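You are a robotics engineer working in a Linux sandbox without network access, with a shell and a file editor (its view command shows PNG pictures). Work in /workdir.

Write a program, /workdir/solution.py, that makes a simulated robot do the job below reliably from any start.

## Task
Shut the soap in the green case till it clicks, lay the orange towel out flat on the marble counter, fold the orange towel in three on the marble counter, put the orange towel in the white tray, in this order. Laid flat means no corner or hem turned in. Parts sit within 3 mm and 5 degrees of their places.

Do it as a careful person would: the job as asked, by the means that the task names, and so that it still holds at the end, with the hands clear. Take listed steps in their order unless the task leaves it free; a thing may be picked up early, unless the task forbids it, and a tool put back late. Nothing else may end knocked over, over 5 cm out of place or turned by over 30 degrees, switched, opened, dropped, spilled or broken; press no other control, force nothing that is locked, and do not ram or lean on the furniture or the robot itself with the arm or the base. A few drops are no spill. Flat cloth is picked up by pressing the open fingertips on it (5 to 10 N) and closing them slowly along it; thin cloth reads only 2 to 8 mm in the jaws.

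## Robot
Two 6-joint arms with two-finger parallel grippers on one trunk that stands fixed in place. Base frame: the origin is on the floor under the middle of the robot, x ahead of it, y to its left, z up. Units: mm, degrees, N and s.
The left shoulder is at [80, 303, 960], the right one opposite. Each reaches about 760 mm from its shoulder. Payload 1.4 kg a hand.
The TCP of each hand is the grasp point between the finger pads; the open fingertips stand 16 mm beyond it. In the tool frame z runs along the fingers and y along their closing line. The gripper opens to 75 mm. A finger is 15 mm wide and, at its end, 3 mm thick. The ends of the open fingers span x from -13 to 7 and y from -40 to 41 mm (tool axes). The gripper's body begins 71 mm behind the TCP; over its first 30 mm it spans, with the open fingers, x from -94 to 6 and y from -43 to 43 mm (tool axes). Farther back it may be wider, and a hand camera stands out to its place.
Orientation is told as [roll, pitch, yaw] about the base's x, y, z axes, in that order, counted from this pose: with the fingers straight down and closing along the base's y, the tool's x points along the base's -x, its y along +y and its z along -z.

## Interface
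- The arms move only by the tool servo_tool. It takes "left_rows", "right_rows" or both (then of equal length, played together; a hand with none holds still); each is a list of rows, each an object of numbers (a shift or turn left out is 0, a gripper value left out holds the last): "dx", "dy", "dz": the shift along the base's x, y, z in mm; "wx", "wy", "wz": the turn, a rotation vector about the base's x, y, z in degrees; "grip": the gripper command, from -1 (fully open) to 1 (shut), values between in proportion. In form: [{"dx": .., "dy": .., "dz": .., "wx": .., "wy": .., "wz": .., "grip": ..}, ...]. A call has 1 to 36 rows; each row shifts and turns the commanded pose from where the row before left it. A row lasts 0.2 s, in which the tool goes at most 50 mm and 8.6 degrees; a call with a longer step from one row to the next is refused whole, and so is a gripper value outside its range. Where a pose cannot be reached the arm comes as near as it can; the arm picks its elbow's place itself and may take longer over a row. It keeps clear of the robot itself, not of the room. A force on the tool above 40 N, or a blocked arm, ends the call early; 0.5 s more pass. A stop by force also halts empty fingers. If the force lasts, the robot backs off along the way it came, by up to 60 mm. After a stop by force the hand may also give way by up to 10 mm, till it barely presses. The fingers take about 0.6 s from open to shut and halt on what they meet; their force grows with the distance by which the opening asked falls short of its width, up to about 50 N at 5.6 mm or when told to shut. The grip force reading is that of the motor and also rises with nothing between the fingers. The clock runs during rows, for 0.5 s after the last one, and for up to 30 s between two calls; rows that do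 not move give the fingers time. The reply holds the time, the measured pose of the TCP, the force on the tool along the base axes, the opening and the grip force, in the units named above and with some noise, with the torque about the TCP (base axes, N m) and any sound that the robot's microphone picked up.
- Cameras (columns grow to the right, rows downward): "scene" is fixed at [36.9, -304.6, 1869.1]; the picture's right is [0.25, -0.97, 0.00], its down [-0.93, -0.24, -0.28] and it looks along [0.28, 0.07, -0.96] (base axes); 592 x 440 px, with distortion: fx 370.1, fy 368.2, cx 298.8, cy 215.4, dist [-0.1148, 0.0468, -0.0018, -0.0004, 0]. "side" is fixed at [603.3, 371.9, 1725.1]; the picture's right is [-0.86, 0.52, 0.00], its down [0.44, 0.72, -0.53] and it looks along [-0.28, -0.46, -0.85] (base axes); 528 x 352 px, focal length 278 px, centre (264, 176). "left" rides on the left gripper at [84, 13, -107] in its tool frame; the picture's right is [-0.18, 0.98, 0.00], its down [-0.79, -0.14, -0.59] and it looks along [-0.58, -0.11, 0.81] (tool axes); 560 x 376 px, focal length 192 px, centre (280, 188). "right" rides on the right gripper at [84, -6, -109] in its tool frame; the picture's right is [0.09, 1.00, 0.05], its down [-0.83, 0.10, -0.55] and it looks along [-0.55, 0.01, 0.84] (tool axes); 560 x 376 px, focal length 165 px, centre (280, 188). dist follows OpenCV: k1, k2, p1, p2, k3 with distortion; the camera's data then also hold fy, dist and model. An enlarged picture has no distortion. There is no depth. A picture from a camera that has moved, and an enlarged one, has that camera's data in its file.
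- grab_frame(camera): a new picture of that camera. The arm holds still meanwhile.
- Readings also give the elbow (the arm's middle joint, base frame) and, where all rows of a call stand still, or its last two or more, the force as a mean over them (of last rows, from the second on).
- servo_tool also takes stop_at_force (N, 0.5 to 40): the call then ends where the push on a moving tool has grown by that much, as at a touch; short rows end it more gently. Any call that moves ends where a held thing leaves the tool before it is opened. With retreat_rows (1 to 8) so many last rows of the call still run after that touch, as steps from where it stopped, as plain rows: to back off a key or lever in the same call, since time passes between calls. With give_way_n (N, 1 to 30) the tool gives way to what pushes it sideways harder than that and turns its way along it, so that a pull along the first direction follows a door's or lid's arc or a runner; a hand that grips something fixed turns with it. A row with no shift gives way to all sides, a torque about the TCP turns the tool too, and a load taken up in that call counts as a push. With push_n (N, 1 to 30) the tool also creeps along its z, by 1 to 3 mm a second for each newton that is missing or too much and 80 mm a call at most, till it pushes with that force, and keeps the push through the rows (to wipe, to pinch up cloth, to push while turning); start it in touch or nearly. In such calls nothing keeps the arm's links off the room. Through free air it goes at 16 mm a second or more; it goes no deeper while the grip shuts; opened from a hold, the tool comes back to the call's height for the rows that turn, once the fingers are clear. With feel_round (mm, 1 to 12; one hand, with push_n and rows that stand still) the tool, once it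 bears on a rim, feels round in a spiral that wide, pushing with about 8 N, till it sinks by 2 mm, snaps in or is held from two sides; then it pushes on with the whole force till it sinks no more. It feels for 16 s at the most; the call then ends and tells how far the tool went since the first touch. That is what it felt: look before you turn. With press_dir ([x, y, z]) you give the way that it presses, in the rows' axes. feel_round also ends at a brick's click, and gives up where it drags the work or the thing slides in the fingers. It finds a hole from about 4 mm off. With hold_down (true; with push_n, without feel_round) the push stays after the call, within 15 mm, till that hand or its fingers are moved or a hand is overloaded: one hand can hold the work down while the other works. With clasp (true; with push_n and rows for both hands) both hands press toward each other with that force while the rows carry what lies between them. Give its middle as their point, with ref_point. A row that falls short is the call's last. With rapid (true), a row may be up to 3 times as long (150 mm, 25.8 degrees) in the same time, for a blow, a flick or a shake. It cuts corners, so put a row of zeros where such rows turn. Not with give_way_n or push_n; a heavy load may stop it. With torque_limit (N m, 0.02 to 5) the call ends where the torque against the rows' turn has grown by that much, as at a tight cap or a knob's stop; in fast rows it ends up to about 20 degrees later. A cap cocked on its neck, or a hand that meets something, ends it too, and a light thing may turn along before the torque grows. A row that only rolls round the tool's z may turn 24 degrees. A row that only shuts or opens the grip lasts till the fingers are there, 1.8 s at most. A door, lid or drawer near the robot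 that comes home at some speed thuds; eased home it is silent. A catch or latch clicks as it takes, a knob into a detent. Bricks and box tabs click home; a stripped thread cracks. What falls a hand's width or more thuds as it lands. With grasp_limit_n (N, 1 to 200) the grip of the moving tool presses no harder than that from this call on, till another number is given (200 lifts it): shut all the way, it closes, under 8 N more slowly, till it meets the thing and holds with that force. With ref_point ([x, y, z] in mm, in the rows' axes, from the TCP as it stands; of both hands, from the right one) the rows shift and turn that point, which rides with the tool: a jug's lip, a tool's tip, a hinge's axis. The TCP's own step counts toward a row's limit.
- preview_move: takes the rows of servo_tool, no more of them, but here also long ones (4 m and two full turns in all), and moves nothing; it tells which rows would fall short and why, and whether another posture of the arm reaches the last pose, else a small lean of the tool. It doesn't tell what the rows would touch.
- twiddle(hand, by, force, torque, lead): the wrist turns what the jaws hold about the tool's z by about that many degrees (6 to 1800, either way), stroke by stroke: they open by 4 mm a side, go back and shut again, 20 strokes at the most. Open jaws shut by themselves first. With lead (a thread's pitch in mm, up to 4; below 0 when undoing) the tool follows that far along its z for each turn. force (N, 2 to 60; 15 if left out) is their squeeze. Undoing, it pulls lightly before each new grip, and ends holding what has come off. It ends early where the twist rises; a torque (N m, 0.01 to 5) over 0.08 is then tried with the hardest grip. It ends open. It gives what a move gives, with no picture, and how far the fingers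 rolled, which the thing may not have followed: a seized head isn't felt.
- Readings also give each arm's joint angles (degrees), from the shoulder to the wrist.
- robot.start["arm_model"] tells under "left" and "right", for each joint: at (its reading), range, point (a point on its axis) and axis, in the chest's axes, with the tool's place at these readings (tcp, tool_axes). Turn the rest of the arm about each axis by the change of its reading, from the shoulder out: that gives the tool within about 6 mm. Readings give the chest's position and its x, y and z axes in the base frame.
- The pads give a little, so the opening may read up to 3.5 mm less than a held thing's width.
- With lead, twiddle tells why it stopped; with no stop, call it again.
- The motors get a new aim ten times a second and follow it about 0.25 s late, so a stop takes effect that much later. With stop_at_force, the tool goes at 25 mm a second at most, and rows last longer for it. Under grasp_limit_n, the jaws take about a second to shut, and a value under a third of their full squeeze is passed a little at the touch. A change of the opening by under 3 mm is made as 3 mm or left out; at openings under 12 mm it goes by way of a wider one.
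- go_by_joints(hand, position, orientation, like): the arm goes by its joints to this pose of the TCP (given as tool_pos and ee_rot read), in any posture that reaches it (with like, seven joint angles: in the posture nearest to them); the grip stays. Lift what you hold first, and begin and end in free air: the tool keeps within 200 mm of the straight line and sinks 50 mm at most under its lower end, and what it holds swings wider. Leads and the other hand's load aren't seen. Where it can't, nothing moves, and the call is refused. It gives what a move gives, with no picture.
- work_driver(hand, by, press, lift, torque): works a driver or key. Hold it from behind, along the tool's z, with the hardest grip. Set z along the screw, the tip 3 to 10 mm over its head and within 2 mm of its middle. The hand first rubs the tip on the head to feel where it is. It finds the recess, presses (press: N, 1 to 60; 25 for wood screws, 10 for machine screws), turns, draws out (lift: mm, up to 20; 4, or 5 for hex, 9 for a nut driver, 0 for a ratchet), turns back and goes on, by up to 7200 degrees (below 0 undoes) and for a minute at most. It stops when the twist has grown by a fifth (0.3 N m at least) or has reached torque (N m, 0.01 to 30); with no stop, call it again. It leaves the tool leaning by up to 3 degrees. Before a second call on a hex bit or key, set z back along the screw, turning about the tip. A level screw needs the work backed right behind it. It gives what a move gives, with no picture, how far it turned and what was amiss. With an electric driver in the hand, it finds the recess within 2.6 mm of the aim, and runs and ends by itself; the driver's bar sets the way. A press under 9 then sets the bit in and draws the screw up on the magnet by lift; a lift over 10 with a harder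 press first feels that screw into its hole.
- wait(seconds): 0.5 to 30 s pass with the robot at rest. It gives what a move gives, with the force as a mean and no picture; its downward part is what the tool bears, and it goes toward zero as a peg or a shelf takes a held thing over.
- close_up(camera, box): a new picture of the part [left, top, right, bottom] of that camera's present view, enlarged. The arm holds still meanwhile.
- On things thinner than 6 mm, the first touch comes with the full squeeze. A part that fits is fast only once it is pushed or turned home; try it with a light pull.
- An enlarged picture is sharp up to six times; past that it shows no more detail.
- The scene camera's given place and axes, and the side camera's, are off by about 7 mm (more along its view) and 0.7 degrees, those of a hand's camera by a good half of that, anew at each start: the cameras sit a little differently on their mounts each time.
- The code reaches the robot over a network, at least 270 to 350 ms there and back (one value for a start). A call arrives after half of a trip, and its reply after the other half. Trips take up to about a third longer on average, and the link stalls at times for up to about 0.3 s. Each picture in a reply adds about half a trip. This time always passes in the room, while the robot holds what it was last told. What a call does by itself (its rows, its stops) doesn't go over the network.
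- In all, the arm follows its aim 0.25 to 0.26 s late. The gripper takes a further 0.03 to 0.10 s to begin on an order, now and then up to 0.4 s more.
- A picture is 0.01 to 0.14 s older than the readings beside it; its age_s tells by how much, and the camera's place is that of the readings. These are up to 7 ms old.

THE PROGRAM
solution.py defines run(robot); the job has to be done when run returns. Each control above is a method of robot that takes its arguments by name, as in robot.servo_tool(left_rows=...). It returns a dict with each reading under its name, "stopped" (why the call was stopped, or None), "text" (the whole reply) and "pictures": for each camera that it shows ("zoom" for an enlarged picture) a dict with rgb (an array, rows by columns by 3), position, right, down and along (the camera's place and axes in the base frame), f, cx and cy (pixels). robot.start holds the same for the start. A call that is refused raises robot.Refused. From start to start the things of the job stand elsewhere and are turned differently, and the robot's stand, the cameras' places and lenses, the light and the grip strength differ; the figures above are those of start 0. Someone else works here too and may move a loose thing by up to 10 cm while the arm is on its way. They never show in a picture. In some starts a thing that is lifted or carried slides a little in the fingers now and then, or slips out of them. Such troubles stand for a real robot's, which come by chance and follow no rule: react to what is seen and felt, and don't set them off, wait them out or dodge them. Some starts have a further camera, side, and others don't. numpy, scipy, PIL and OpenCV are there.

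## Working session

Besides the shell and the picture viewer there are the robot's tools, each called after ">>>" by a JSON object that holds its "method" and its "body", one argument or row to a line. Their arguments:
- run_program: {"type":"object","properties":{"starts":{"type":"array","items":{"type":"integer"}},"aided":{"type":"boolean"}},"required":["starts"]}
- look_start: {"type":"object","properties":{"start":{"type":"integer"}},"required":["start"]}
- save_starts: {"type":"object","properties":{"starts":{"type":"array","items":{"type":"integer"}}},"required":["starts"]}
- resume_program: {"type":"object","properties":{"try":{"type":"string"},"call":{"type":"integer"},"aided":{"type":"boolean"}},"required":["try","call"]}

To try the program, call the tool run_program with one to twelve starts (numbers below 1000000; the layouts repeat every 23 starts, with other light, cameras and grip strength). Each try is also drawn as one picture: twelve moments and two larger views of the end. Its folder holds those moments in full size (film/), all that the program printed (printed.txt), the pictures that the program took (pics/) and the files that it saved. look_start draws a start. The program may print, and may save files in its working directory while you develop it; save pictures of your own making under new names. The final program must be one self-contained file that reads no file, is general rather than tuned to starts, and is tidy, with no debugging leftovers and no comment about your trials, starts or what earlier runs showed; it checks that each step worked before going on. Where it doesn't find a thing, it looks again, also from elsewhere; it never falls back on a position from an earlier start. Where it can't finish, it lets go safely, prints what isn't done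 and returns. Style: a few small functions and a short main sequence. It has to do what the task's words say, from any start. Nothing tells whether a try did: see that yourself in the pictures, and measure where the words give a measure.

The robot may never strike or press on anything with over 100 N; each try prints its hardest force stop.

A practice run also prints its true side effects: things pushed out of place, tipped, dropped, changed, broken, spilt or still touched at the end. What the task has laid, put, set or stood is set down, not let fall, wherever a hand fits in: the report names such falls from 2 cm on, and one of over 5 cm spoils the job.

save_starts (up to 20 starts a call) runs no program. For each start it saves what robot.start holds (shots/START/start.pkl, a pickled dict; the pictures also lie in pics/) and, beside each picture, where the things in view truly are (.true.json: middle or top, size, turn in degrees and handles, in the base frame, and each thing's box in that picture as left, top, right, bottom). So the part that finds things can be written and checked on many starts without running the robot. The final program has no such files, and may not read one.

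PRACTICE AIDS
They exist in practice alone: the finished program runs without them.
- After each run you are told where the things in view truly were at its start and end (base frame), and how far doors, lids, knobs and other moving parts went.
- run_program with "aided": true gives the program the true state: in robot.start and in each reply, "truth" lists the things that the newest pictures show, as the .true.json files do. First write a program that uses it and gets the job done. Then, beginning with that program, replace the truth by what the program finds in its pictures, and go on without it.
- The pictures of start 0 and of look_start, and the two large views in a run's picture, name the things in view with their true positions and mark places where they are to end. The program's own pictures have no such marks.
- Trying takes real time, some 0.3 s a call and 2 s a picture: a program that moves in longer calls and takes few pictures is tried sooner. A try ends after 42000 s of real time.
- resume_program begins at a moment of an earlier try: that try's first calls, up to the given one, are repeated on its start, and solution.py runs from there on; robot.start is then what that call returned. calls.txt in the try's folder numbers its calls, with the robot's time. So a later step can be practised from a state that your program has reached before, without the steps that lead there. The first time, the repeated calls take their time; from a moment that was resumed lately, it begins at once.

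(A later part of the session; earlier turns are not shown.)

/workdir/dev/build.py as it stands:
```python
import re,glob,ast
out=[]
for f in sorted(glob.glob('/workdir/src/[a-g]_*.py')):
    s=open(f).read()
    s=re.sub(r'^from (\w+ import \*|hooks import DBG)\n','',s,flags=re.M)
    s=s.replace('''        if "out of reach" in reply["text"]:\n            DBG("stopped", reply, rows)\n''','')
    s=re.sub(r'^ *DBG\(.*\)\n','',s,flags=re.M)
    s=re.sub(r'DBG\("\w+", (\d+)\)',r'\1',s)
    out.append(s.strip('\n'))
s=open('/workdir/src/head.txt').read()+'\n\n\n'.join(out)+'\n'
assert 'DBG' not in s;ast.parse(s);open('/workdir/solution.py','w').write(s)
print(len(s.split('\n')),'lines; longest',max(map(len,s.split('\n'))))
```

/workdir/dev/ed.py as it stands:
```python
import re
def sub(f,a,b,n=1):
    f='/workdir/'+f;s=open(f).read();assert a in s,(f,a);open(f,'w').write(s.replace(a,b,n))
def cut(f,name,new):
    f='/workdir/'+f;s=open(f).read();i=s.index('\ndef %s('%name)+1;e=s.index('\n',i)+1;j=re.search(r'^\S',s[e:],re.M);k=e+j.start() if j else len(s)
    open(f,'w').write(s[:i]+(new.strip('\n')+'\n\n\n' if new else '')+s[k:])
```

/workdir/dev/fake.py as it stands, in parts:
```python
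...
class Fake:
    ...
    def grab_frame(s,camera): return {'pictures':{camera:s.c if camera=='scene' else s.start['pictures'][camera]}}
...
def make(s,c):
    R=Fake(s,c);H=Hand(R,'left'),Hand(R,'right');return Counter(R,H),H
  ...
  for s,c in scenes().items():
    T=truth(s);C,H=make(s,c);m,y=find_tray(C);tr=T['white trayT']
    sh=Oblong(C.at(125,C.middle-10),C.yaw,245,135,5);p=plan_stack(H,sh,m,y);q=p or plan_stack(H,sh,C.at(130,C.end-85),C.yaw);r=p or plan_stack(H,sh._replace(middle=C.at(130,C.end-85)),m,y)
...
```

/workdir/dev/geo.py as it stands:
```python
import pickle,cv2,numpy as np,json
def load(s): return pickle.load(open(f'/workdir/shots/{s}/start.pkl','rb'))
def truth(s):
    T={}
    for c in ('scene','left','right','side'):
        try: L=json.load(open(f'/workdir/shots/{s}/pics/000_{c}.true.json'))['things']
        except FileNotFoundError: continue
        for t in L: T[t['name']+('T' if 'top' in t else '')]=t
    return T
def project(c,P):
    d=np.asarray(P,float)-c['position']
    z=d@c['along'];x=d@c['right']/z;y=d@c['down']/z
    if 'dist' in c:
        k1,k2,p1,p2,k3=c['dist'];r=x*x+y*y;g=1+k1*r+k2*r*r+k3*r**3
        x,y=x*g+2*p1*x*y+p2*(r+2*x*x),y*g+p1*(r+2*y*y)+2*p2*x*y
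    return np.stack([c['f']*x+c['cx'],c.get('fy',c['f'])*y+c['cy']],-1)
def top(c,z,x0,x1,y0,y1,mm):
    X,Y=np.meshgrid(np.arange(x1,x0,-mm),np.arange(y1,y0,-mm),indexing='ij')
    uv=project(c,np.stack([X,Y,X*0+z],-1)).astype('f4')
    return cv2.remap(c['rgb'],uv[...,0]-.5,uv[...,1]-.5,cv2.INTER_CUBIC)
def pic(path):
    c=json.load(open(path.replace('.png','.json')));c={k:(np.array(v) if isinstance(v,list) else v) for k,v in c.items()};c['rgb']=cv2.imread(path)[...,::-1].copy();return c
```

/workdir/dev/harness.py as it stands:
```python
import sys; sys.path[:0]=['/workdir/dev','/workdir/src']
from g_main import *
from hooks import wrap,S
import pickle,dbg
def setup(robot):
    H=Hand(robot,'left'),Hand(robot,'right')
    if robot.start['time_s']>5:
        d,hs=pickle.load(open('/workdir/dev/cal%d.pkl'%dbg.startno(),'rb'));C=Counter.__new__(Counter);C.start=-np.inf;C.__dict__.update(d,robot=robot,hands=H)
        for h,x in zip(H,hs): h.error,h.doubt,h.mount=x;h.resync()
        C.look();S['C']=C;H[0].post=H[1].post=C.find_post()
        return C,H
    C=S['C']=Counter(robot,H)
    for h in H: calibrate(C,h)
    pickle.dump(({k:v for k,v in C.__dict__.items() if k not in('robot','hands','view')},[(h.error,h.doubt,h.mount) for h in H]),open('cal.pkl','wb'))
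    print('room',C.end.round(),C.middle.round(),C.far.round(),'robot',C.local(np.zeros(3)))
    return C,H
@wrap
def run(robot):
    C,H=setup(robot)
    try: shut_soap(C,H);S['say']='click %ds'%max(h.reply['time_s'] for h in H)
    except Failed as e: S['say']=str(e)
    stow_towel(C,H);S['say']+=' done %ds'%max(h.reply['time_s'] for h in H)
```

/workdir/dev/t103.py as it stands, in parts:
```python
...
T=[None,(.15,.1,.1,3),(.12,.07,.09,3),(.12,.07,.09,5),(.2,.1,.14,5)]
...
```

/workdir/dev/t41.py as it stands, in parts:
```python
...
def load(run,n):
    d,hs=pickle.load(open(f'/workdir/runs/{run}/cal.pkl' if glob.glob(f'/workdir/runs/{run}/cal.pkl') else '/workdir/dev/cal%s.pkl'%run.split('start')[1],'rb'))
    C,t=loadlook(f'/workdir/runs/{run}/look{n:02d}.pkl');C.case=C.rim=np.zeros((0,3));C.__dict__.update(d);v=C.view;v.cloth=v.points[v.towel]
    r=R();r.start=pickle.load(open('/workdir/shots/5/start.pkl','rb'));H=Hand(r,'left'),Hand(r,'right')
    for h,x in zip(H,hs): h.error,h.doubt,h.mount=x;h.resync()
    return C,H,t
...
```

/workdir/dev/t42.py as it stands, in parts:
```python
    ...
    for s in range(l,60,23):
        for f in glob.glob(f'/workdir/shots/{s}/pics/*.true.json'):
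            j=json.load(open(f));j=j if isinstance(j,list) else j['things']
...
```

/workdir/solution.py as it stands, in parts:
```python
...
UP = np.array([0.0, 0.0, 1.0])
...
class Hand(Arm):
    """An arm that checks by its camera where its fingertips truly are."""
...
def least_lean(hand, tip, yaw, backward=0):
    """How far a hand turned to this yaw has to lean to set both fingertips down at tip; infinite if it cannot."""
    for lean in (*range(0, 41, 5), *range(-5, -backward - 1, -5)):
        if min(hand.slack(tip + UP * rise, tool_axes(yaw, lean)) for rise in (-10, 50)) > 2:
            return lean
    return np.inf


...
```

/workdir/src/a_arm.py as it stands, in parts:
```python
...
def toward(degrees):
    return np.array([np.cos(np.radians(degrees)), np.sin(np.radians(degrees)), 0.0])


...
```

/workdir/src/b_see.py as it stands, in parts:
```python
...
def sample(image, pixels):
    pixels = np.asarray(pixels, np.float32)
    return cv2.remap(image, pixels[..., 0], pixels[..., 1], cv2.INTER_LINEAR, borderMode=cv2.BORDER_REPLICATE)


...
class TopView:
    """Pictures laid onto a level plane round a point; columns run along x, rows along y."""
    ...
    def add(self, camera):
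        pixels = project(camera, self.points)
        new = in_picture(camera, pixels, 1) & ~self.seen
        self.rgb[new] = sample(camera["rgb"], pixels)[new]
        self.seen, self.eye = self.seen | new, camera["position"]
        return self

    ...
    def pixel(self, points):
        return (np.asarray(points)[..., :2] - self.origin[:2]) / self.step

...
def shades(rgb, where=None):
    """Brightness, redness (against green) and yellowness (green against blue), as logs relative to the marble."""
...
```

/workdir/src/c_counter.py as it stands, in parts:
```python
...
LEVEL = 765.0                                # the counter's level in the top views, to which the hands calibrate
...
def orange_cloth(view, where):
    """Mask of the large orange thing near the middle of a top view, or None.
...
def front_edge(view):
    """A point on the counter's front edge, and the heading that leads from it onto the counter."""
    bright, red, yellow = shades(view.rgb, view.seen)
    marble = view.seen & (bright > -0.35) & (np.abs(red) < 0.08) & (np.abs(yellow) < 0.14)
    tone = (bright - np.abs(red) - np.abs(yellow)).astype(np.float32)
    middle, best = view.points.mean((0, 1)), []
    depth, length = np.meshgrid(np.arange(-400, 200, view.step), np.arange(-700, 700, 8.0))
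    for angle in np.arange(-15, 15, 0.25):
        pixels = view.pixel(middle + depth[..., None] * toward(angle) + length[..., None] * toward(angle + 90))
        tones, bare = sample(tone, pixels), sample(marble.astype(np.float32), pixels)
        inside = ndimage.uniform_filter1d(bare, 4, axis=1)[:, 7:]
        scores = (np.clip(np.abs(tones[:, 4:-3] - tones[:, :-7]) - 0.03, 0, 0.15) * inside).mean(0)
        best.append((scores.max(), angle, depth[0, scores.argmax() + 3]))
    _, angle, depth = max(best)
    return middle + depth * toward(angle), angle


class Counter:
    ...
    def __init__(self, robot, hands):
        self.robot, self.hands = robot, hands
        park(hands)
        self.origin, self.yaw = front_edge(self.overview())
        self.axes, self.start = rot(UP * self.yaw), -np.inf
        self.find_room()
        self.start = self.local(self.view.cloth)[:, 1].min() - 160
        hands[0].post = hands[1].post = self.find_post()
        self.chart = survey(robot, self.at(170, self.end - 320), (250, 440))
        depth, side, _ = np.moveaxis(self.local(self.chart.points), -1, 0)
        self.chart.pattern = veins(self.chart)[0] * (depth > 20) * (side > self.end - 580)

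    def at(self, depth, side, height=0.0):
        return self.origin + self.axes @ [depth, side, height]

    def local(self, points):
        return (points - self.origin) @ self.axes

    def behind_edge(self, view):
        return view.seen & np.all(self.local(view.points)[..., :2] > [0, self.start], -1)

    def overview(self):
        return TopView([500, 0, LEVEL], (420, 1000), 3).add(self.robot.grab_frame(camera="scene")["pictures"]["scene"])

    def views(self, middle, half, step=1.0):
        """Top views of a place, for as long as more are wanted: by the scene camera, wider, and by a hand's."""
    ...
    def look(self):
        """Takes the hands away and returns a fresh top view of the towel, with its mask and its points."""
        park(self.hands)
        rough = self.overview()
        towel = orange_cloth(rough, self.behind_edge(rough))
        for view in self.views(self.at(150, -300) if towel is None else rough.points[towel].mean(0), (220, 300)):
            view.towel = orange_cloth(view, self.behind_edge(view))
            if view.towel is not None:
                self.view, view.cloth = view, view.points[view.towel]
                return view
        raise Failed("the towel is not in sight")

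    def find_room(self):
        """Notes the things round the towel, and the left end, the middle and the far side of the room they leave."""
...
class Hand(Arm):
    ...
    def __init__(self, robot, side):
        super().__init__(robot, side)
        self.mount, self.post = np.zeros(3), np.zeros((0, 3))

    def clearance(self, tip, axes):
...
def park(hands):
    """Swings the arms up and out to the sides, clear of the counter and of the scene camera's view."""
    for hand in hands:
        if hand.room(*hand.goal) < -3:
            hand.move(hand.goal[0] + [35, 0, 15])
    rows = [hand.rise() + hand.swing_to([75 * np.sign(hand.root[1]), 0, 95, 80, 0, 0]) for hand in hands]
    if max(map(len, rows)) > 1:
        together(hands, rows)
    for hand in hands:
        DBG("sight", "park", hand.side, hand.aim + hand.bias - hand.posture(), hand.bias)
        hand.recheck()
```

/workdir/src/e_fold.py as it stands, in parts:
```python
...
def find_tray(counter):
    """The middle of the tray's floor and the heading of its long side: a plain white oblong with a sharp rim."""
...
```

View /workdir/runs/114_start180/film.png

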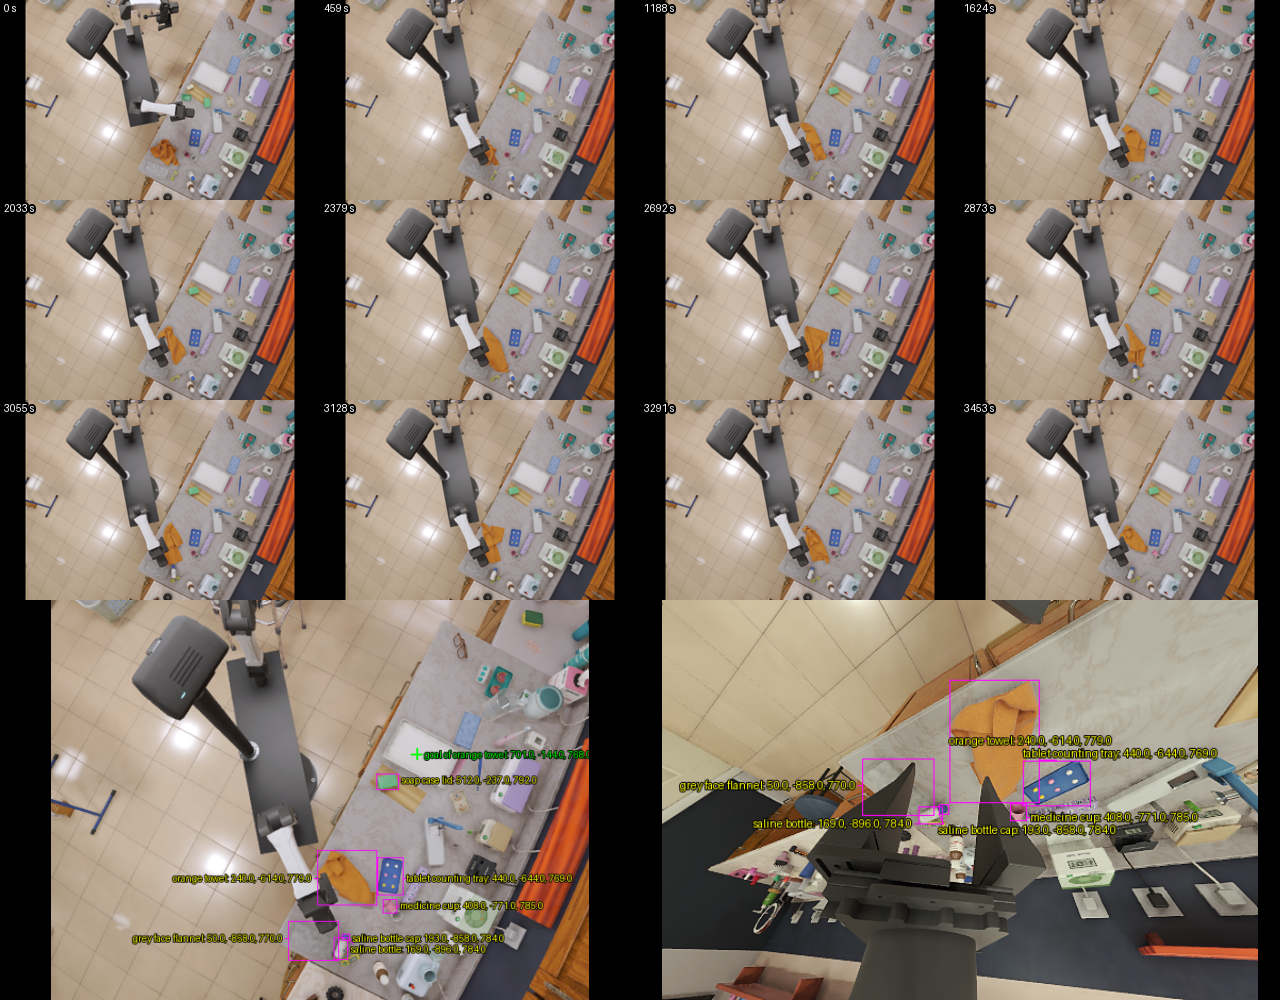

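>>> {"method": "save_starts", "body": {
  "starts": [180,171,1000,1001,1002,1003,1004,1005,1006,1007,1008,1009,1010,1011,1012,1013,1014,1015,1016,1017]
}}

```text
shots/180: start.pkl, pics/000_scene.true.json, pics/000_right.true.json, pics/000_left.true.json, pics/000_side.true.json
shots/171: start.pkl, pics/000_scene.true.json, pics/000_right.true.json, pics/000_left.true.json, pics/000_side.true.json
shots/1000: start.pkl, pics/000_scene.true.json, pics/000_right.true.json, pics/000_left.true.json, pics/000_side.true.json
shots/1001: start.pkl, pics/000_scene.true.json, pics/000_right.true.json, pics/000_left.true.json, pics/000_side.true.json
shots/1002: start.pkl, pics/000_scene.true.json, pics/000_right.true.json, pics/000_left.true.json, pics/000_side.true.json
shots/1003: start.pkl, pics/000_scene.true.json, pics/000_right.true.json, pics/000_left.true.json, pics/000_side.true.json
shots/1004: start.pkl, pics/000_scene.true.json, pics/000_right.true.json, pics/000_left.true.json, pics/000_side.true.json
shots/1005: start.pkl, pics/000_scene.true.json, pics/000_right.true.json, pics/000_left.true.json, pics/000_side.true.json
shots/1006: start.pkl, pics/000_scene.true.json, pics/000_right.true.json, pics/000_left.true.json, pics/000_side.true.json
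shots/1007: start.pkl, pics/000_scene.true.json, pics/000_right.true.json, pics/000_left.true.json, pics/000_side.true.json
shots/1008: start.pkl, pics/000_scene.true.json, pics/000_right.true.json, pics/000_left.true.json, pics/000_side.true.json
shots/1009: start.pkl, pics/000_scene.true.json, pics/000_right.true.json, pics/000_left.true.json, pics/000_side.true.json
shots/1010: start.pkl, pics/000_scene.true.json, pics/000_right.true.json, pics/000_left.true.json, pics/000_side.true.json
shots/1011: start.pkl, pics/000_scene.true.json, pics/000_right.true.json, pics/000_left.true.json, pics/000_side.true.json
shots/1012: start.pkl, pics/000_scene.true.json, pics/000_right.true.json, pics/000_left.true.json, pics/000_side.true.json
shots/1013: start.pkl, pics/000_scene.true.json, pics/000_right.true.json, pics/000_left.true.json, pics/000_side.true.json
shots/1014: start.pkl, pics/000_scene.true.json, pics/000_right.true.json, pics/000_left.true.json, pics/000_side.true.json
shots/1015: start.pkl, pics/000_scene.true.json, pics/000_right.true.json, pics/000_left.true.json, pics/000_side.true.json
shots/1016: start.pkl, pics/000_scene.true.json, pics/000_right.true.json, pics/000_left.true.json, pics/000_side.true.json
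shots/1017: start.pkl, pics/000_scene.true.json, pics/000_right.true.json, pics/000_left.true.json, pics/000_side.true.json
```

>>> {"method": "save_starts", "body": {
  "starts": [1018,1019,1020,1021,1022,1031,1054,1077,1100,1123,1146,1169,1192,1215,1238,1261,1284,1307,1330,1353]
}}

```text
shots/1018: start.pkl, pics/000_scene.true.json, pics/000_right.true.json, pics/000_left.true.json, pics/000_side.true.json
shots/1019: start.pkl, pics/000_scene.true.json, pics/000_right.true.json, pics/000_left.true.json, pics/000_side.true.json
shots/1020: start.pkl, pics/000_scene.true.json, pics/000_right.true.json, pics/000_left.true.json, pics/000_side.true.json
shots/1021: start.pkl, pics/000_scene.true.json, pics/000_right.true.json, pics/000_left.true.json, pics/000_side.true.json
shots/1022: start.pkl, pics/000_scene.true.json, pics/000_right.true.json, pics/000_left.true.json, pics/000_side.true.json
shots/1031: start.pkl, pics/000_scene.true.json, pics/000_right.true.json, pics/000_left.true.json, pics/000_side.true.json
shots/1054: start.pkl, pics/000_scene.true.json, pics/000_right.true.json, pics/000_left.true.json, pics/000_side.true.json
shots/1077: start.pkl, pics/000_scene.true.json, pics/000_right.true.json, pics/000_left.true.json, pics/000_side.true.json
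shots/1100: start.pkl, pics/000_scene.true.json, pics/000_right.true.json, pics/000_left.true.json, pics/000_side.true.json
shots/1123: start.pkl, pics/000_scene.true.json, pics/000_right.true.json, pics/000_left.true.json, pics/000_side.true.json
shots/1146: start.pkl, pics/000_scene.true.json, pics/000_right.true.json, pics/000_left.true.json, pics/000_side.true.json
shots/1169: start.pkl, pics/000_scene.true.json, pics/000_right.true.json, pics/000_left.true.json, pics/000_side.true.json
shots/1192: start.pkl, pics/000_scene.true.json, pics/000_right.true.json, pics/000_left.true.json, pics/000_side.true.json
shots/1215: start.pkl, pics/000_scene.true.json, pics/000_right.true.json, pics/000_left.true.json, pics/000_side.true.json
shots/1238: start.pkl, pics/000_scene.true.json, pics/000_right.true.json, pics/000_left.true.json, pics/000_side.true.json
shots/1261: start.pkl, pics/000_scene.true.json, pics/000_right.true.json, pics/000_left.true.json, pics/000_side.true.json
shots/1284: start.pkl, pics/000_scene.true.json, pics/000_right.true.json, pics/000_left.true.json, pics/000_side.true.json
shots/1307: start.pkl, pics/000_scene.true.json, pics/000_right.true.json, pics/000_left.true.json, pics/000_side.true.json
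shots/1330: start.pkl, pics/000_scene.true.json, pics/000_right.true.json, pics/000_left.true.json, pics/000_side.true.json
shots/1353: start.pkl, pics/000_scene.true.json, pics/000_right.true.json, pics/000_left.true.json, pics/000_side.true.json
```

```bash
cd /workdir/dev && cat > t110.py <<'EOF'
from fake import *
import os
S=sorted(map(int,os.listdir('/workdir/shots')))
for lay in range(23):
    print(lay,*['%d,%d,%d'%(*T['top'][:2],T['yaw']+90) for s in S if s%23==lay and s>60 for T in [truth(s).get('marble counterT')] if T],end=' | ')
EOF
python t110.py
```

```text
0 494,-35,-4 | 1 537,312,6 | 2 616,275,3 | 3 528,252,3 | 4 431,62,6 476,116,6 | 5 483,144,-2 | 6 576,276,3 | 7 453,-147,-2 | 8 429,163,7 | 9 499,372,5 | 10 321,595,7 432,508,7 | 11 395,137,-3 | 12 443,228,6 | 13 468,190,4 | 14 409,60,5 | 15 582,95,2 | 16 437,116,3 | 17 575,227,4 | 18 449,180,-3 | 19 561,-262,-40 437,149,5 474,303,5 528,257,5 437,149,5 437,149,5 383,194,5 482,203,5 383,194,5 383,194,5 482,203,5 437,149,5 473,303,5 474,303,5 383,194,5 528,257,5 402,547,5 | 20 394,114,-4 | 21 523,212,1 | 22 550,270,-6 | 
```

```bash
cd /workdir/dev && rm -rf ../src_bak11 && cp -r ../src ../src_bak11 && python - <<'EOF'
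from ed import *
import os
os.chdir('/workdir')
f='src/c_counter.py'
sub(f,'np.arange(-15, 15, 0.25)','np.arange(-55, 55, 0.25)')
sub(f,'''        self.robot, self.hands = robot, hands
        park(hands)
''','''        self.robot, self.hands, self.axes = robot, hands, np.eye(3)
        park(hands)
''')
sub(f,'''        self.find_room()
        self.start = self.local''','''        for hand in hands:
            hand.rest = max(hand.rest, 65 * np.sign(hand.rest) + 1.5 * self.yaw, key=abs)
        self.find_room()
        self.start = self.local''')
sub(f,'self.end - 320), (250, 440))','self.end - 320), self.span(250, 440))')
sub(f,'''    def overview(self):
        return TopView([500, 0, LEVEL], (420, 1000), 3).add(self.robot.grab_frame(camera="scene")["pictures"]["scene"])
''','''    def span(self, depth, side):
        """Half the size of a top view that shows about so much of the counter each way."""
        return np.linalg.norm(self.axes[0] * [depth, side, 0]), side

    def overview(self):
        camera = self.robot.grab_frame(camera="scene")["pictures"]["scene"]
        return TopView([500, 0, LEVEL], self.span(420, 1000), 3).add(camera)
''')
sub(f,'''        for view in self.views(self.at(150, -300) if towel is None else rough.points[towel].mean(0), (220, 300)):
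''','''        middle = self.at(150, -300) if towel is None else rough.points[towel].mean(0)
        for view in self.views(middle, self.span(220, 300)):
''')
sub(f,'''        self.mount, self.post = np.zeros(3), np.zeros((0, 3))
''','''        self.mount, self.post, self.rest = np.zeros(3), np.zeros((0, 3)), 75 * np.sign(self.root[1])
''')
sub(f,'[75 * np.sign(hand.root[1]), 0, 95','[hand.rest, 0, 95')
EOF
grep -n "toward(90)\|toward(0)\|way\[1\]\|\[1\] *[<>]\|(way\[-1\] - way\[0\])" ../src/*.py; sed -n '/^def survey/,/^def /p;/^def shades/,/^def /p' ../src/b_see.py
cat > t114.py <<'EOF'
from fake import *
import os,multiprocessing as mp
def one(a):
    s,c=a
    c=pic(c) if c else load(s)['pictures']['scene']
    o,y=front_edge(TopView([500,0,LEVEL],(420,1000),3).add(c));T=truth(s).get('marble counterT')
    return (s,bool(a[1]),y,T and round(y-T['yaw']-90,1),T and round((np.array(T['top'])-o)@toward(y)))
if __name__=='__main__':
    out={}
    for f in sorted(glob.glob('/workdir/runs/*_start*/pics/00[2-4]_scene.png')): out.setdefault(int(f.split('start')[1].split('/')[0]),f)
    R=mp.Pool(4).map(one,list(out.items())+[(int(s),None) for s in os.listdir('/workdir/shots')])
    print(len(R),[r for r in R if abs(r[2])>8.5 or r[3] is not None and (abs(r[3])>2 or abs(r[4]-150)>35)])
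EOF
time python t114.py
```

```text
../src/d_towel.py:50:    left = farthest(view, toward(90))
../src/d_towel.py:202:            options.append((corner.flaw + 0.4 * plan.flaw + max(380 - (way[-1] - way[0])[1], 0) / 30, plan))
../src/d_towel.py:206:    lift = 150 if counter.local(plan.tip)[1] < counter.end else 380
../src/d_towel.py:284:        if -65 < np.linalg.norm(way) - LENGTH < 22 and way[1] < -150 and clean.flaw < 1.2 and askew < 16:
../src/d_towel.py:405:    corners.append(Corner(9, view.cloth.mean(0) - 33 * toward(0), 0, 180))
../src/f_soap.py:167:        if tilts[0] <= 6 + 6 * awkward and tilts[1] <= 3 * (part.shape is SOAP) + 6 * awkward:
def survey(robot, middle, half, step=1.0):
    """A sharp top view, pieced together from close-ups of the scene camera."""
    view, scene = TopView(middle, half, step), robot.start["pictures"]["scene"]
    size = np.array(scene["rgb"].shape[1::-1], float)
    tile = 0.9 * size * min(1.0, step * scene["f"] / np.linalg.norm(scene["position"] - middle))
    pixels = project(scene, view.points[::8, ::8]).reshape(-1, 2)
    pixels = pixels[in_picture(scene, pixels)]
    if len(pixels) == 0:
        return view
    low, high = np.maximum(pixels.min(0) - 4, 0), np.minimum(pixels.max(0) + 4, size)
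    tile = (high - low) / np.ceil((high - low) / tile - 0.15).clip(1)
    for cell in np.unique((pixels - low) // tile, axis=0):
        box = np.r_[np.maximum(low + cell * tile - 3, 0), np.minimum(low + (cell + 1) * tile + 3, size)]
        view.add(robot.close_up(camera="scene", box=box.tolist())["pictures"]["zoom"])
    return view


def blur(image, sigma):
def shades(rgb, where=None):
    """Brightness, redness (against green) and yellowness (green against blue), as logs relative to the marble."""
    logs = np.log(blur(rgb, 0.7) + 6)
    values = np.stack([logs.max(-1), logs[..., 0] - logs[..., 1], logs[..., 1] - logs[..., 2]], -1)
    pale = values.reshape(-1, 3)[::7] if where is None else values[where][::7]
    pale = pale[(np.abs(pale[:, 1] - 0.05) < 0.3) & (pale[:, 1] + pale[:, 2] < 0.5)]
    if len(pale) > 20:
        values -= np.median(pale[pale[:, 0] > np.percentile(pale[:, 0], 95) - 0.45], 0)
    return np.moveaxis(values, -1, 0)


def veins(view):
183 [(180, True, np.float64(-40.25), np.float64(-0.2), 141), (1022, False, np.float64(-0.5), np.float64(-7.5), 293), (180, False, np.float64(-40.25), np.float64(-0.2), 141), (171, False, np.float64(0.5), np.float64(-6.5), 171), (34, False, np.float64(-1.5), np.float64(1.5), 188)]
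real	1m11.431s
user	2m19.415s
sys	0m1.031s
```

```bash
cd /workdir/dev && cat > t115.py <<'EOF'
from fake import *
ims=[]
for s in(1022,34,171):
    v=TopView([500,0,LEVEL],(420,1000),3).add(load(s)['pictures']['scene']);o,y=front_edge(v)
    im=v.rgb.astype('u1').copy()
    for k in range(-700,700,60): cv2.circle(im,tuple(v.pixel(o+k*toward(y+90)).astype(int).tolist()),1,(255,0,0),-1)
    ims.append(im.transpose(1,0,2)[::-1,::-1,::-1][:,80:-80])
cv2.imwrite('/workdir/v/a.png',np.hstack(ims))
EOF
python t115.py
```

```text
(no output)
```

View /workdir/v/a.png

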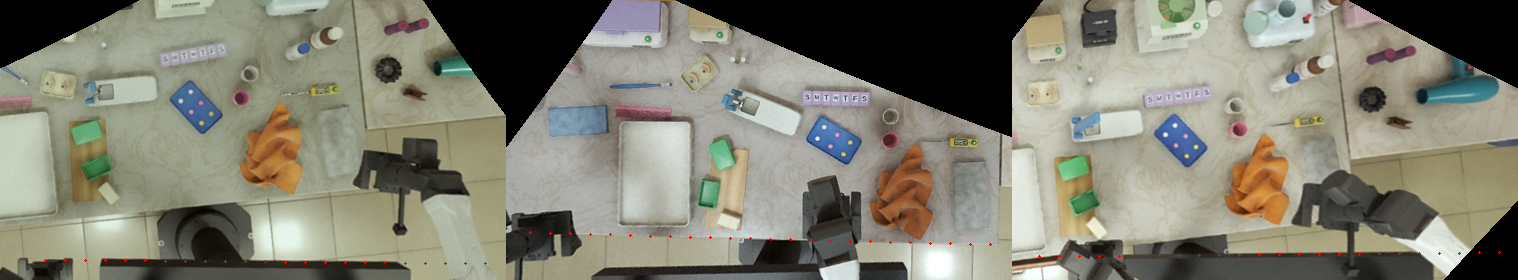

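```bash
cd /workdir/dev && cat > t116.py <<'EOF'
from fake import *
import os,multiprocessing as mp,pickle
def scores(view):
    bright, red, yellow = shades(view.rgb, view.seen)
    marble = view.seen & (bright > -0.35) & (np.abs(red) < 0.08) & (np.abs(yellow) < 0.14)
    marble &= np.any(np.abs(view.points[..., :2]) > [185, 520], -1)
    tone = (bright - np.abs(red) - np.abs(yellow)).astype(np.float32)
    middle, best = view.points.mean((0, 1)), []
    depth, length = np.meshgrid(np.arange(-400, 200, view.step), np.arange(-700, 700, 8.0))
    A=np.arange(-55, 55, 0.25)
    for angle in A:
        pixels = view.pixel(middle + depth[..., None] * toward(angle) + length[..., None] * toward(angle + 90))
        tones, bare = sample(tone, pixels), sample(marble.astype(np.float32), pixels)
        inside = ndimage.uniform_filter1d(bare, 4, axis=1)[:, 7:]
        best.append((np.clip(np.abs(tones[:, 4:-3] - tones[:, :-7]) - 0.03, 0, 0.15) * inside).mean(0))
    return np.array(best),A,depth[0,3:-4],middle
def one(a):
    s,c=a
    c=pic(c) if c else load(s)['pictures']['scene']
    S,A,D,m=scores(TopView([500,0,LEVEL],(420,1000),3).add(c));i,j=np.unravel_index(S.argmax(),S.shape)
    o,y=m+D[j]*toward(A[i]),A[i];T=truth(s).get('marble counterT')
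    far=np.abs(D-D[j])+np.abs(A-y)[:,None]*8>40;S2=S*far;k,l=np.unravel_index(S2.argmax(),S.shape)
    return (round(float(S2.max()/S.max()),2),s,bool(a[1]),round(float(S.max()),3),float(y),T and round(float(y-T['yaw']-90),1),T and round((np.array(T['top'])-o)@toward(y)),float(A[k]-y),float(D[l]-D[j]))
if __name__=='__main__':
    out={}
    for f in sorted(glob.glob('/workdir/runs/*_start*/pics/00[2-4]_scene.png')): out.setdefault(int(f.split('start')[1].split('/')[0]),f)
    R=sorted(mp.Pool(4).map(one,list(out.items())+[(int(s),None) for s in os.listdir('/workdir/shots')]))[::-1]
    print(*R[:10],sep='\n');print([r for r in R if r[5] is not None and (abs(r[5])>1.6 or abs(r[6]-150)>25)])
EOF
time python t116.py
```

```text
(0.91, 1014, False, 0.09, 3.25, 0.2, 152, 0.25, -57.0)
(0.83, 1330, False, 0.089, 4.5, -0.5, 153, -4.5, -207.0)
(0.82, 171, False, 0.067, 4.5, -2.5, 138, 3.25, 177.0)
(0.81, 1003, False, 0.084, 5.25, 0.2, 167, 2.75, 399.0)
(0.75, 34, False, 0.079, -1.5, 1.5, 188, -3.25, 27.0)
(0.72, 1020, False, 0.095, 6.5, -0.5, 182, 2.75, 408.0)
(0.71, 1077, False, 0.08, 4.5, -0.5, 171, 3.0, 405.0)
(0.71, 33, False, 0.086, 6.0, -1.0, 158, 11.5, 384.0)
(0.7, 31, False, 0.077, 6.75, -0.2, 155, 0.0, 321.0)
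(0.68, 40, False, 0.115, 4.25, 0.2, 157, 0.0, -69.0)
[(0.82, 171, False, 0.067, 4.5, -2.5, 138, 3.25, 177.0), (0.75, 34, False, 0.079, -1.5, 1.5, 188, -3.25, 27.0), (0.72, 1020, False, 0.095, 6.5, -0.5, 182, 2.75, 408.0), (0.63, 39, False, 0.118, 2.75, -0.2, 178, 6.25, 441.0), (0.61, 1022, False, 0.088, 5.0, -2.0, 162, 3.5, 15.0), (0.56, 1019, False, 0.103, -2.5, -0.5, 178, 4.25, 18.0), (0.54, 1012, False, 0.11, -4.75, -0.8, 176, -2.5, 21.0), (0.5, 3, False, 0.139, 3.25, 0.2, 179, 1.0, 393.0), (0.49, 1018, False, 0.122, 2.75, -0.2, 182, 3.0, 18.0), (0.49, 37, False, 0.107, 5.75, 0.8, 182, -3.75, 363.0)]
real	1m14.041s
user	2m23.948s
sys	0m0.897s
```

```bash
cd /workdir/dev && python - <<'EOF'
from ed import *
import os
os.chdir('/workdir')
f='src/c_counter.py'
sub(f,'''(np.abs(yellow) < 0.14)
''','''(np.abs(yellow) < 0.14)
    marble &= np.any(np.abs(view.points[..., :2]) > [185, 520], -1)         # not the floor beside the robot's trunk
''')
EOF
cd /workdir && python dev/build.py && cp solution.py build_115.py && sed "s/^def run(robot):/def run(robot):\n    S['tries']=20/" dev/harness.py > solution.py
```

```text
1789 lines; longest 120
```

>>> {"method": "run_program", "body": {
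  "starts": [180],
  "aided": true
}}

```text
start 180: the program ran to its end; ended at 140 s after 62 calls; force stops 0; side effects: crusher was pushed out of place; picture: runs/117_start180/film.png
truly, at the start (base frame, mm): green soap case middle [440.0, -281.0, 777.0], turned -108.0 degrees; small soap cake middle [490.0, -198.0, 781.0], turned -74.0 degrees; soap case lid middle [610.0, -363.0, 780.0], turned 173.0 degrees; orange towel middle [169.0, -709.0, 783.0], its own corners [[217.0, -621.0, 767.0], [220.0, -771.0, 767.0], [256.0, -845.0, 771.0], [30.0, -659.0, 768.0]], 35% lying open; marble counter top [561.0, -262.0, 764.0], turned -130.0 degrees; white tray top [701.0, -144.0, 768.0], turned -40.0 degrees; soap board middle [559.0, -275.0, 767.0], turned -46.0 degrees; tablet counting tray middle [440.0, -644.0, 769.0], turned -112.0 degrees; crusher lever middle [674.0, -464.0, 908.0], turned to 80.0 degrees (shut 0.0, open 80.0); medicine cup middle [334.0, -763.0, 784.0], turned -40.0 degrees
truly, at the end (base frame, mm): green soap case middle [440.0, -278.0, 777.0], turned -105.0 degrees; small soap cake middle [488.0, -193.0, 781.0], turned -75.0 degrees; soap case lid middle [589.0, -303.0, 780.0], turned -171.0 degrees; orange towel middle [169.0, -709.0, 783.0], its own corners [[217.0, -621.0, 767.0], [220.0, -771.0, 767.0], [256.0, -845.0, 771.0], [30.0, -659.0, 768.0]], 35% lying open; marble counter top [561.0, -262.0, 764.0], turned -130.0 degrees; white tray top [700.0, -144.0, 768.0], turned -40.0 degrees; grey face flannel middle [50.0, -858.0, 770.0], its own corners [[105.0, -954.0, 767.0], [105.0, -952.0, 773.0], [-53.0, -833.0, 773.0], [-56.0, -836.0, 767.0]], 55% lying open
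truly, parts that move: crusher lever turns from 0 (shut) to 80 (open) degrees: 80 at the start, 78.8 to 80 on the way, 78.8 at the end; top tablet drawer slides from 0 (shut) to 380 (open) mm: 38 at the start, 38 to 38 on the way, 38 at the end; electric toothbrush power button slides from 0 (shut) to 3 (open) mm: -0 at the start, -0 to -0 on the way, -0 at the end; top dental drawer slides from 0 (shut) to 380 (open) mm: 0 at the start, 0 to 0 on the way, 0 at the end; ultraviolet sanitiser start button slides from 0 (shut) to 3 (open) mm: -0 at the start, -0 to -0 on the way, -0 at the end; saturday lid turns from 0 (shut) to 115 (open) degrees: -0 at the start, -0 to -0 on the way, -0 at the end; friday lid turns from 0 (shut) to 115 (open) degrees: -0 at the start, -0 to -0 on the way, -0 at the end
[1.11] the soap, its case or its lid is not in sight Failed('the towel is out of reach')
```

```bash
cd /workdir && cp build_115.py solution.py; cut -c1-220 runs/117_start180/log.txt | grep -v "^  File\|^    " | head -30; ls runs/117_start180 | tr '\n' ' '; python - <<'EOF'
import cv2,glob,numpy as np
fs=sorted(glob.glob('/workdir/runs/117_start180/d*.png'))
ims=[cv2.imread(f) for f in fs]+[cv2.imread(f) for f in sorted(glob.glob('/workdir/runs/117_start180/film/*.png'))[2:8:2]]
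ims=[cv2.resize(i,(400,310),interpolation=cv2.INTER_AREA) for i in ims];ims+=[ims[0]*0]*(-len(ims)%4)
cv2.imwrite('/workdir/v/a.png',np.vstack([np.hstack(ims[i:i+4]) for i in range(0,len(ims),4)]))
EOF
```

```text
mount [-2.6  2.6  5.4] touch 9.9 -0.8
mount [-4.9 -0.2  4.9] touch 16.6 -0.86
room 246.0 -94.0 232.0 robot [-456.1 -320.2 -765. ]
  | part 0.018
  | part 0.000
  | part 0.024
  | part 0.024
  | part 0.032
  | part 0.020
  | part 0.025
  | part 0.030
  | part 0.020
  | part 0.026
  | part 0.019
  | part 0.039
  | part 0.034

LOOK d4 110s 1.11 215x482 g57 r0.22 0.35 [[110, -653, 2], [209, -766, 2], [285, -799, 6], [-7, -803, 3]]
Traceback (most recent call last):
a_arm.Failed: the towel is out of reach
cal.pkl calls.txt d01.png d02.png d03.png d04.png film film.png log.txt look04.pkl parts01.pkl parts02.pkl parts03.pkl pics printed.txt sight.txt solution.py 
```

View /workdir/v/a.png

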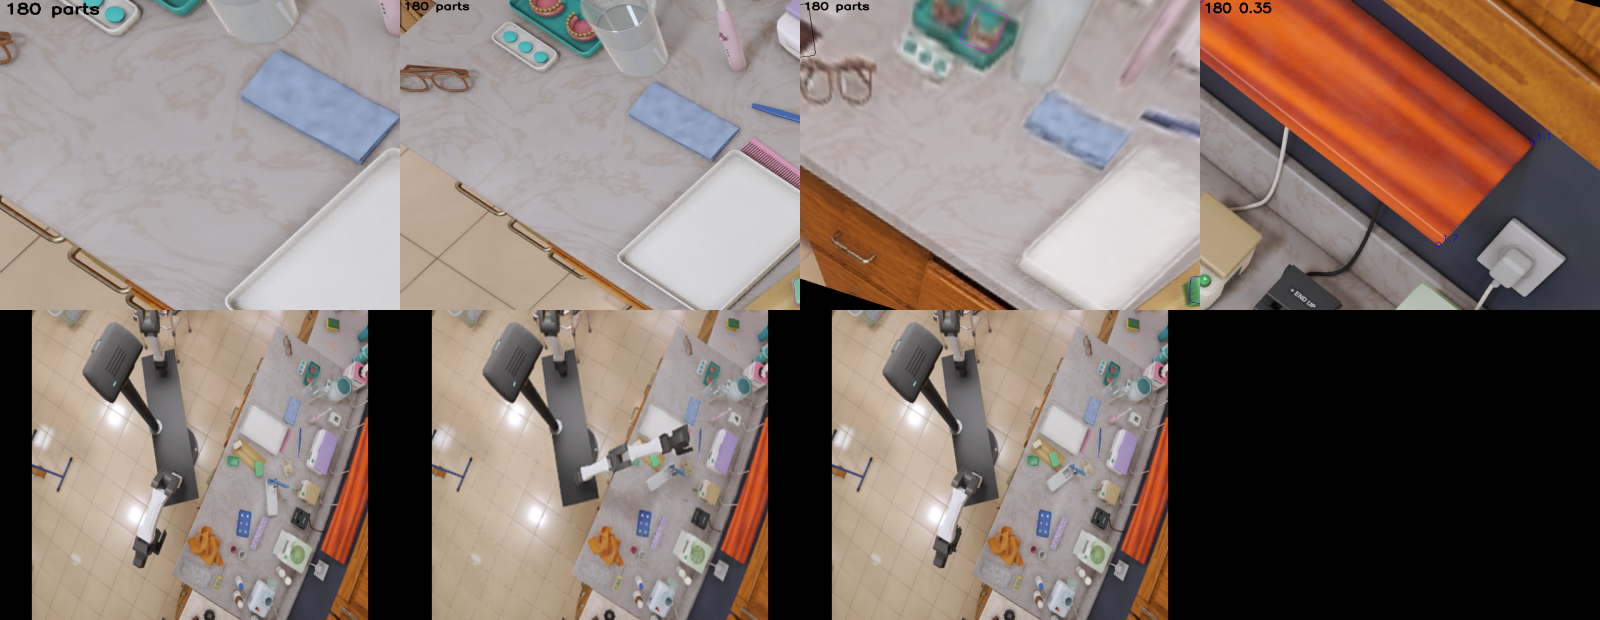

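```bash
cd /workdir/dev && python - <<'EOF'
from ed import *
import os
os.chdir('/workdir')
f='src/c_counter.py'
sub(f,'''orange_cloth(rough, self.behind_edge(rough))''','''orange_cloth(rough, self.behind_edge(rough) & (self.local(rough.points)[..., 0] < 450))''')
EOF
cat > t117.py <<'EOF'
from fake import *
import os,multiprocessing as mp
def one(a):
    s,f=a
    if not os.path.exists(f'/workdir/shots/{s}'): return
    c=pic(f) if f else load(s)['pictures']['scene'];T=truth(s)
    try:
        C,H=make(s,c);top=C.local(np.array(T['marble counterT']['top']))[1]
        try: m,y=find_tray(C);e=int(np.linalg.norm((m-T['white trayT']['top'])[:2]))
        except Failed: e=999
        return s,bool(f),int(top-C.end),int(top-C.local(C.view.cloth.mean(0))[1]),int(C.far),e,len(H[0].post)
    except Exception as e: return s,bool(f),repr(e)
if __name__=='__main__':
    out={}
    for f in sorted(glob.glob('/workdir/runs/*_start*/pics/00[2-6]_scene.png')):
        if int(f[14:17])>=14 and int(f[14:17]) not in(30,31,32,33,34,35,49,50) and open(f.split('pics')[0]+'calls.txt').readline().split()[1] < '9': out.setdefault(int(f.split('start')[1].split('/')[0]),f)
    out[180]=sorted(glob.glob('/workdir/runs/117_start180/pics/*_scene.png'))[2]
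    R=list(filter(None,mp.Pool(4).map(one,list(out.items())+[(int(s),None) for s in os.listdir('/workdir/shots') if int(s)>=1000])))
    print(len(R),[r for r in R if len(r)<4 or r[0]==180 or not(20<r[2]<135 and 520<r[3]<650 and r[5]<40)])
EOF
time python t117.py
```

```text
64 [(180, True, 124, 604, 242, 17, 12), (1192, False, 383, 612, 232, 703, 12), (1169, False, 366, 614, 258, 2, 12), (1353, False, 258, 596, 246, 16, 12), (1019, False, 235, 610, 258, 18, 12), (1238, False, 446, 611, 232, 7, 12), (1020, False, 295, 594, 232, 11, 12), (1000, False, 412, 584, 245, 669, 12), (1016, False, 423, 578, 232, 16, 12), (1006, False, 353, 617, 247, 7, 12), (1005, False, 406, 601, 258, 773, 12), (1002, False, 420, 584, 232, 1, 12), (1008, False, 425, 598, 232, 30, 12), (1012, False, 459, 601, 232, 21, 12), (1123, False, 382, 599, 258, 98, 12), (1330, False, 473, 619, 232, 15, 12), (1284, False, 321, 608, 254, 10, 12), (1077, False, 425, 586, 232, 21, 12), (1015, False, 483, 630, 232, 6, 12), (1001, False, 461, 602, 232, 27, 12), (1054, False, 386, 624, 258, 16, 12), (1146, False, 486, 630, 232, 36, 12), (1100, False, 350, 617, 258, 7, 12), (1010, False, 442, 589, 232, 13, 12), (1307, False, 418, 597, 232, 785, 12), (1011, False, 415, 571, 232, 6, 12), (1007, False, 352, 604, 232, 15, 12)]
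real	1m5.920s
user	2m2.506s
sys	0m4.076s
```

```bash
cd /workdir && python dev/build.py && cp solution.py build_118.py && sed "s/^def run(robot):/def run(robot):\n    S['tries']=18/" dev/harness.py > solution.py
```

```text
1789 lines; longest 120
```

>>> {"method": "run_program", "body": {
  "starts": [180],
  "aided": true
}}

```text
start 180: the program ran to its end; ended at 34 s after 23 calls; force stops 0; side effects: none; picture: runs/118_start180/film.png
truly, at the start (base frame, mm): green soap case middle [440.0, -281.0, 777.0], turned -108.0 degrees; small soap cake middle [490.0, -198.0, 781.0], turned -74.0 degrees; soap case lid middle [610.0, -363.0, 780.0], turned 173.0 degrees; orange towel middle [169.0, -709.0, 783.0], its own corners [[217.0, -621.0, 767.0], [220.0, -771.0, 767.0], [256.0, -845.0, 771.0], [30.0, -659.0, 768.0]], 35% lying open; marble counter top [561.0, -262.0, 764.0], turned -130.0 degrees; white tray top [701.0, -144.0, 768.0], turned -40.0 degrees; soap board middle [559.0, -275.0, 767.0], turned -46.0 degrees; tablet counting tray middle [440.0, -644.0, 769.0], turned -112.0 degrees; crusher lever middle [674.0, -464.0, 908.0], turned to 80.0 degrees (shut 0.0, open 80.0); medicine cup middle [334.0, -763.0, 784.0], turned -40.0 degrees
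truly, at the end (base frame, mm): green soap case middle [440.0, -281.0, 777.0], turned -108.0 degrees; small soap cake middle [490.0, -198.0, 781.0], turned -74.0 degrees; soap case lid middle [610.0, -363.0, 780.0], turned 173.0 degrees; orange towel middle [169.0, -709.0, 783.0], its own corners [[217.0, -621.0, 767.0], [220.0, -771.0, 767.0], [256.0, -845.0, 771.0], [30.0, -659.0, 768.0]], 35% lying open; marble counter top [561.0, -262.0, 764.0], turned -130.0 degrees; white tray top [701.0, -144.0, 768.0], turned -40.0 degrees; tablet counting tray middle [440.0, -644.0, 769.0], turned -112.0 degrees; top hearing drawer middle [448.0, -447.0, 582.0], slid to 0.0 (shut 0.0, open 380.0); soap board middle [559.0, -275.0, 767.0], turned -46.0 degrees; medicine cup middle [334.0, -763.0, 784.0], turned -40.0 degrees; sunday lid middle [581.0, -651.0, 788.0], turned to -0.0 degrees (shut 0.0, open 115.0); monday lid middle [563.0, -673.0, 788.0], turned to -0.0 degrees (shut 0.0, open 115.0); tuesday lid middle [545.0, -694.0, 788.0], turned to -0.0 degrees (shut 0.0, open 115.0); crusher lever middle [674.0, -464.0, 908.0], turned to 80.0 degrees (shut 0.0, open 80.0); tablet crusher middle [662.0, -536.0, 797.0], turned -9.0 degrees; wednesday lid middle [527.0, -716.0, 788.0], turned to -0.0 degrees (shut 0.0, open 115.0)
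truly, parts that move: crusher lever turns from 0 (shut) to 80 (open) degrees: 80 at the start, 80 to 80 on the way, 80 at the end; top tablet drawer slides from 0 (shut) to 380 (open) mm: 38 at the start, 38 to 38 on the way, 38 at the end; top hearing drawer slides from 0 (shut) to 380 (open) mm: 0 at the start, 0 to 0 on the way, 0 at the end; sunday lid turns from 0 (shut) to 115 (open) degrees: -0 at the start, -0 to -0 on the way, -0 at the end; monday lid turns from 0 (shut) to 115 (open) degrees: -0 at the start, -0 to -0 on the way, -0 at the end; tuesday lid turns from 0 (shut) to 115 (open) degrees: -0 at the start, -0 to -0 on the way, -0 at the end; wednesday lid turns from 0 (shut) to 115 (open) degrees: -0 at the start, -0 to -0 on the way, -0 at the end
None  Failed('the left hand does not find its bearings')
```

```bash
cd /workdir && cp build_118.py solution.py; cut -c1-120 runs/118_start180/sight.txt | grep -v park; ls runs/118_start180/pics/*.png | sed 's/.*\///' | tail -8 | tr '\n' ' '; cd dev; python - <<'EOF'
from fake import *
fs=sorted(glob.glob('/workdir/runs/118_start180/pics/*.png'))[-3:]
ims=[cv2.imread(f) for f in fs]+[cv2.imread(sorted(glob.glob('/workdir/runs/118_start180/film/*.png'))[-1])]
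cv2.imwrite('/workdir/v/a.png',np.hstack([cv2.resize(i,(380,270),interpolation=cv2.INTER_AREA) for i in ims]))
h=Hand(Fake(0,None),'left')
print([(d,least_lean(h,h.root*[1,1,0]+d*toward(-60)+765*UP,-60)) for d in range(620,720,15)])
EOF
```

```text
012_zoom.png 013_zoom.png 014_zoom.png 015_zoom.png 016_zoom.png 020_zoom.png 023_zoom.png 025_zoom.png [(620, 35), (635, 40), (650, 40), (665, inf), (680, inf), (695, inf), (710, inf)]
```

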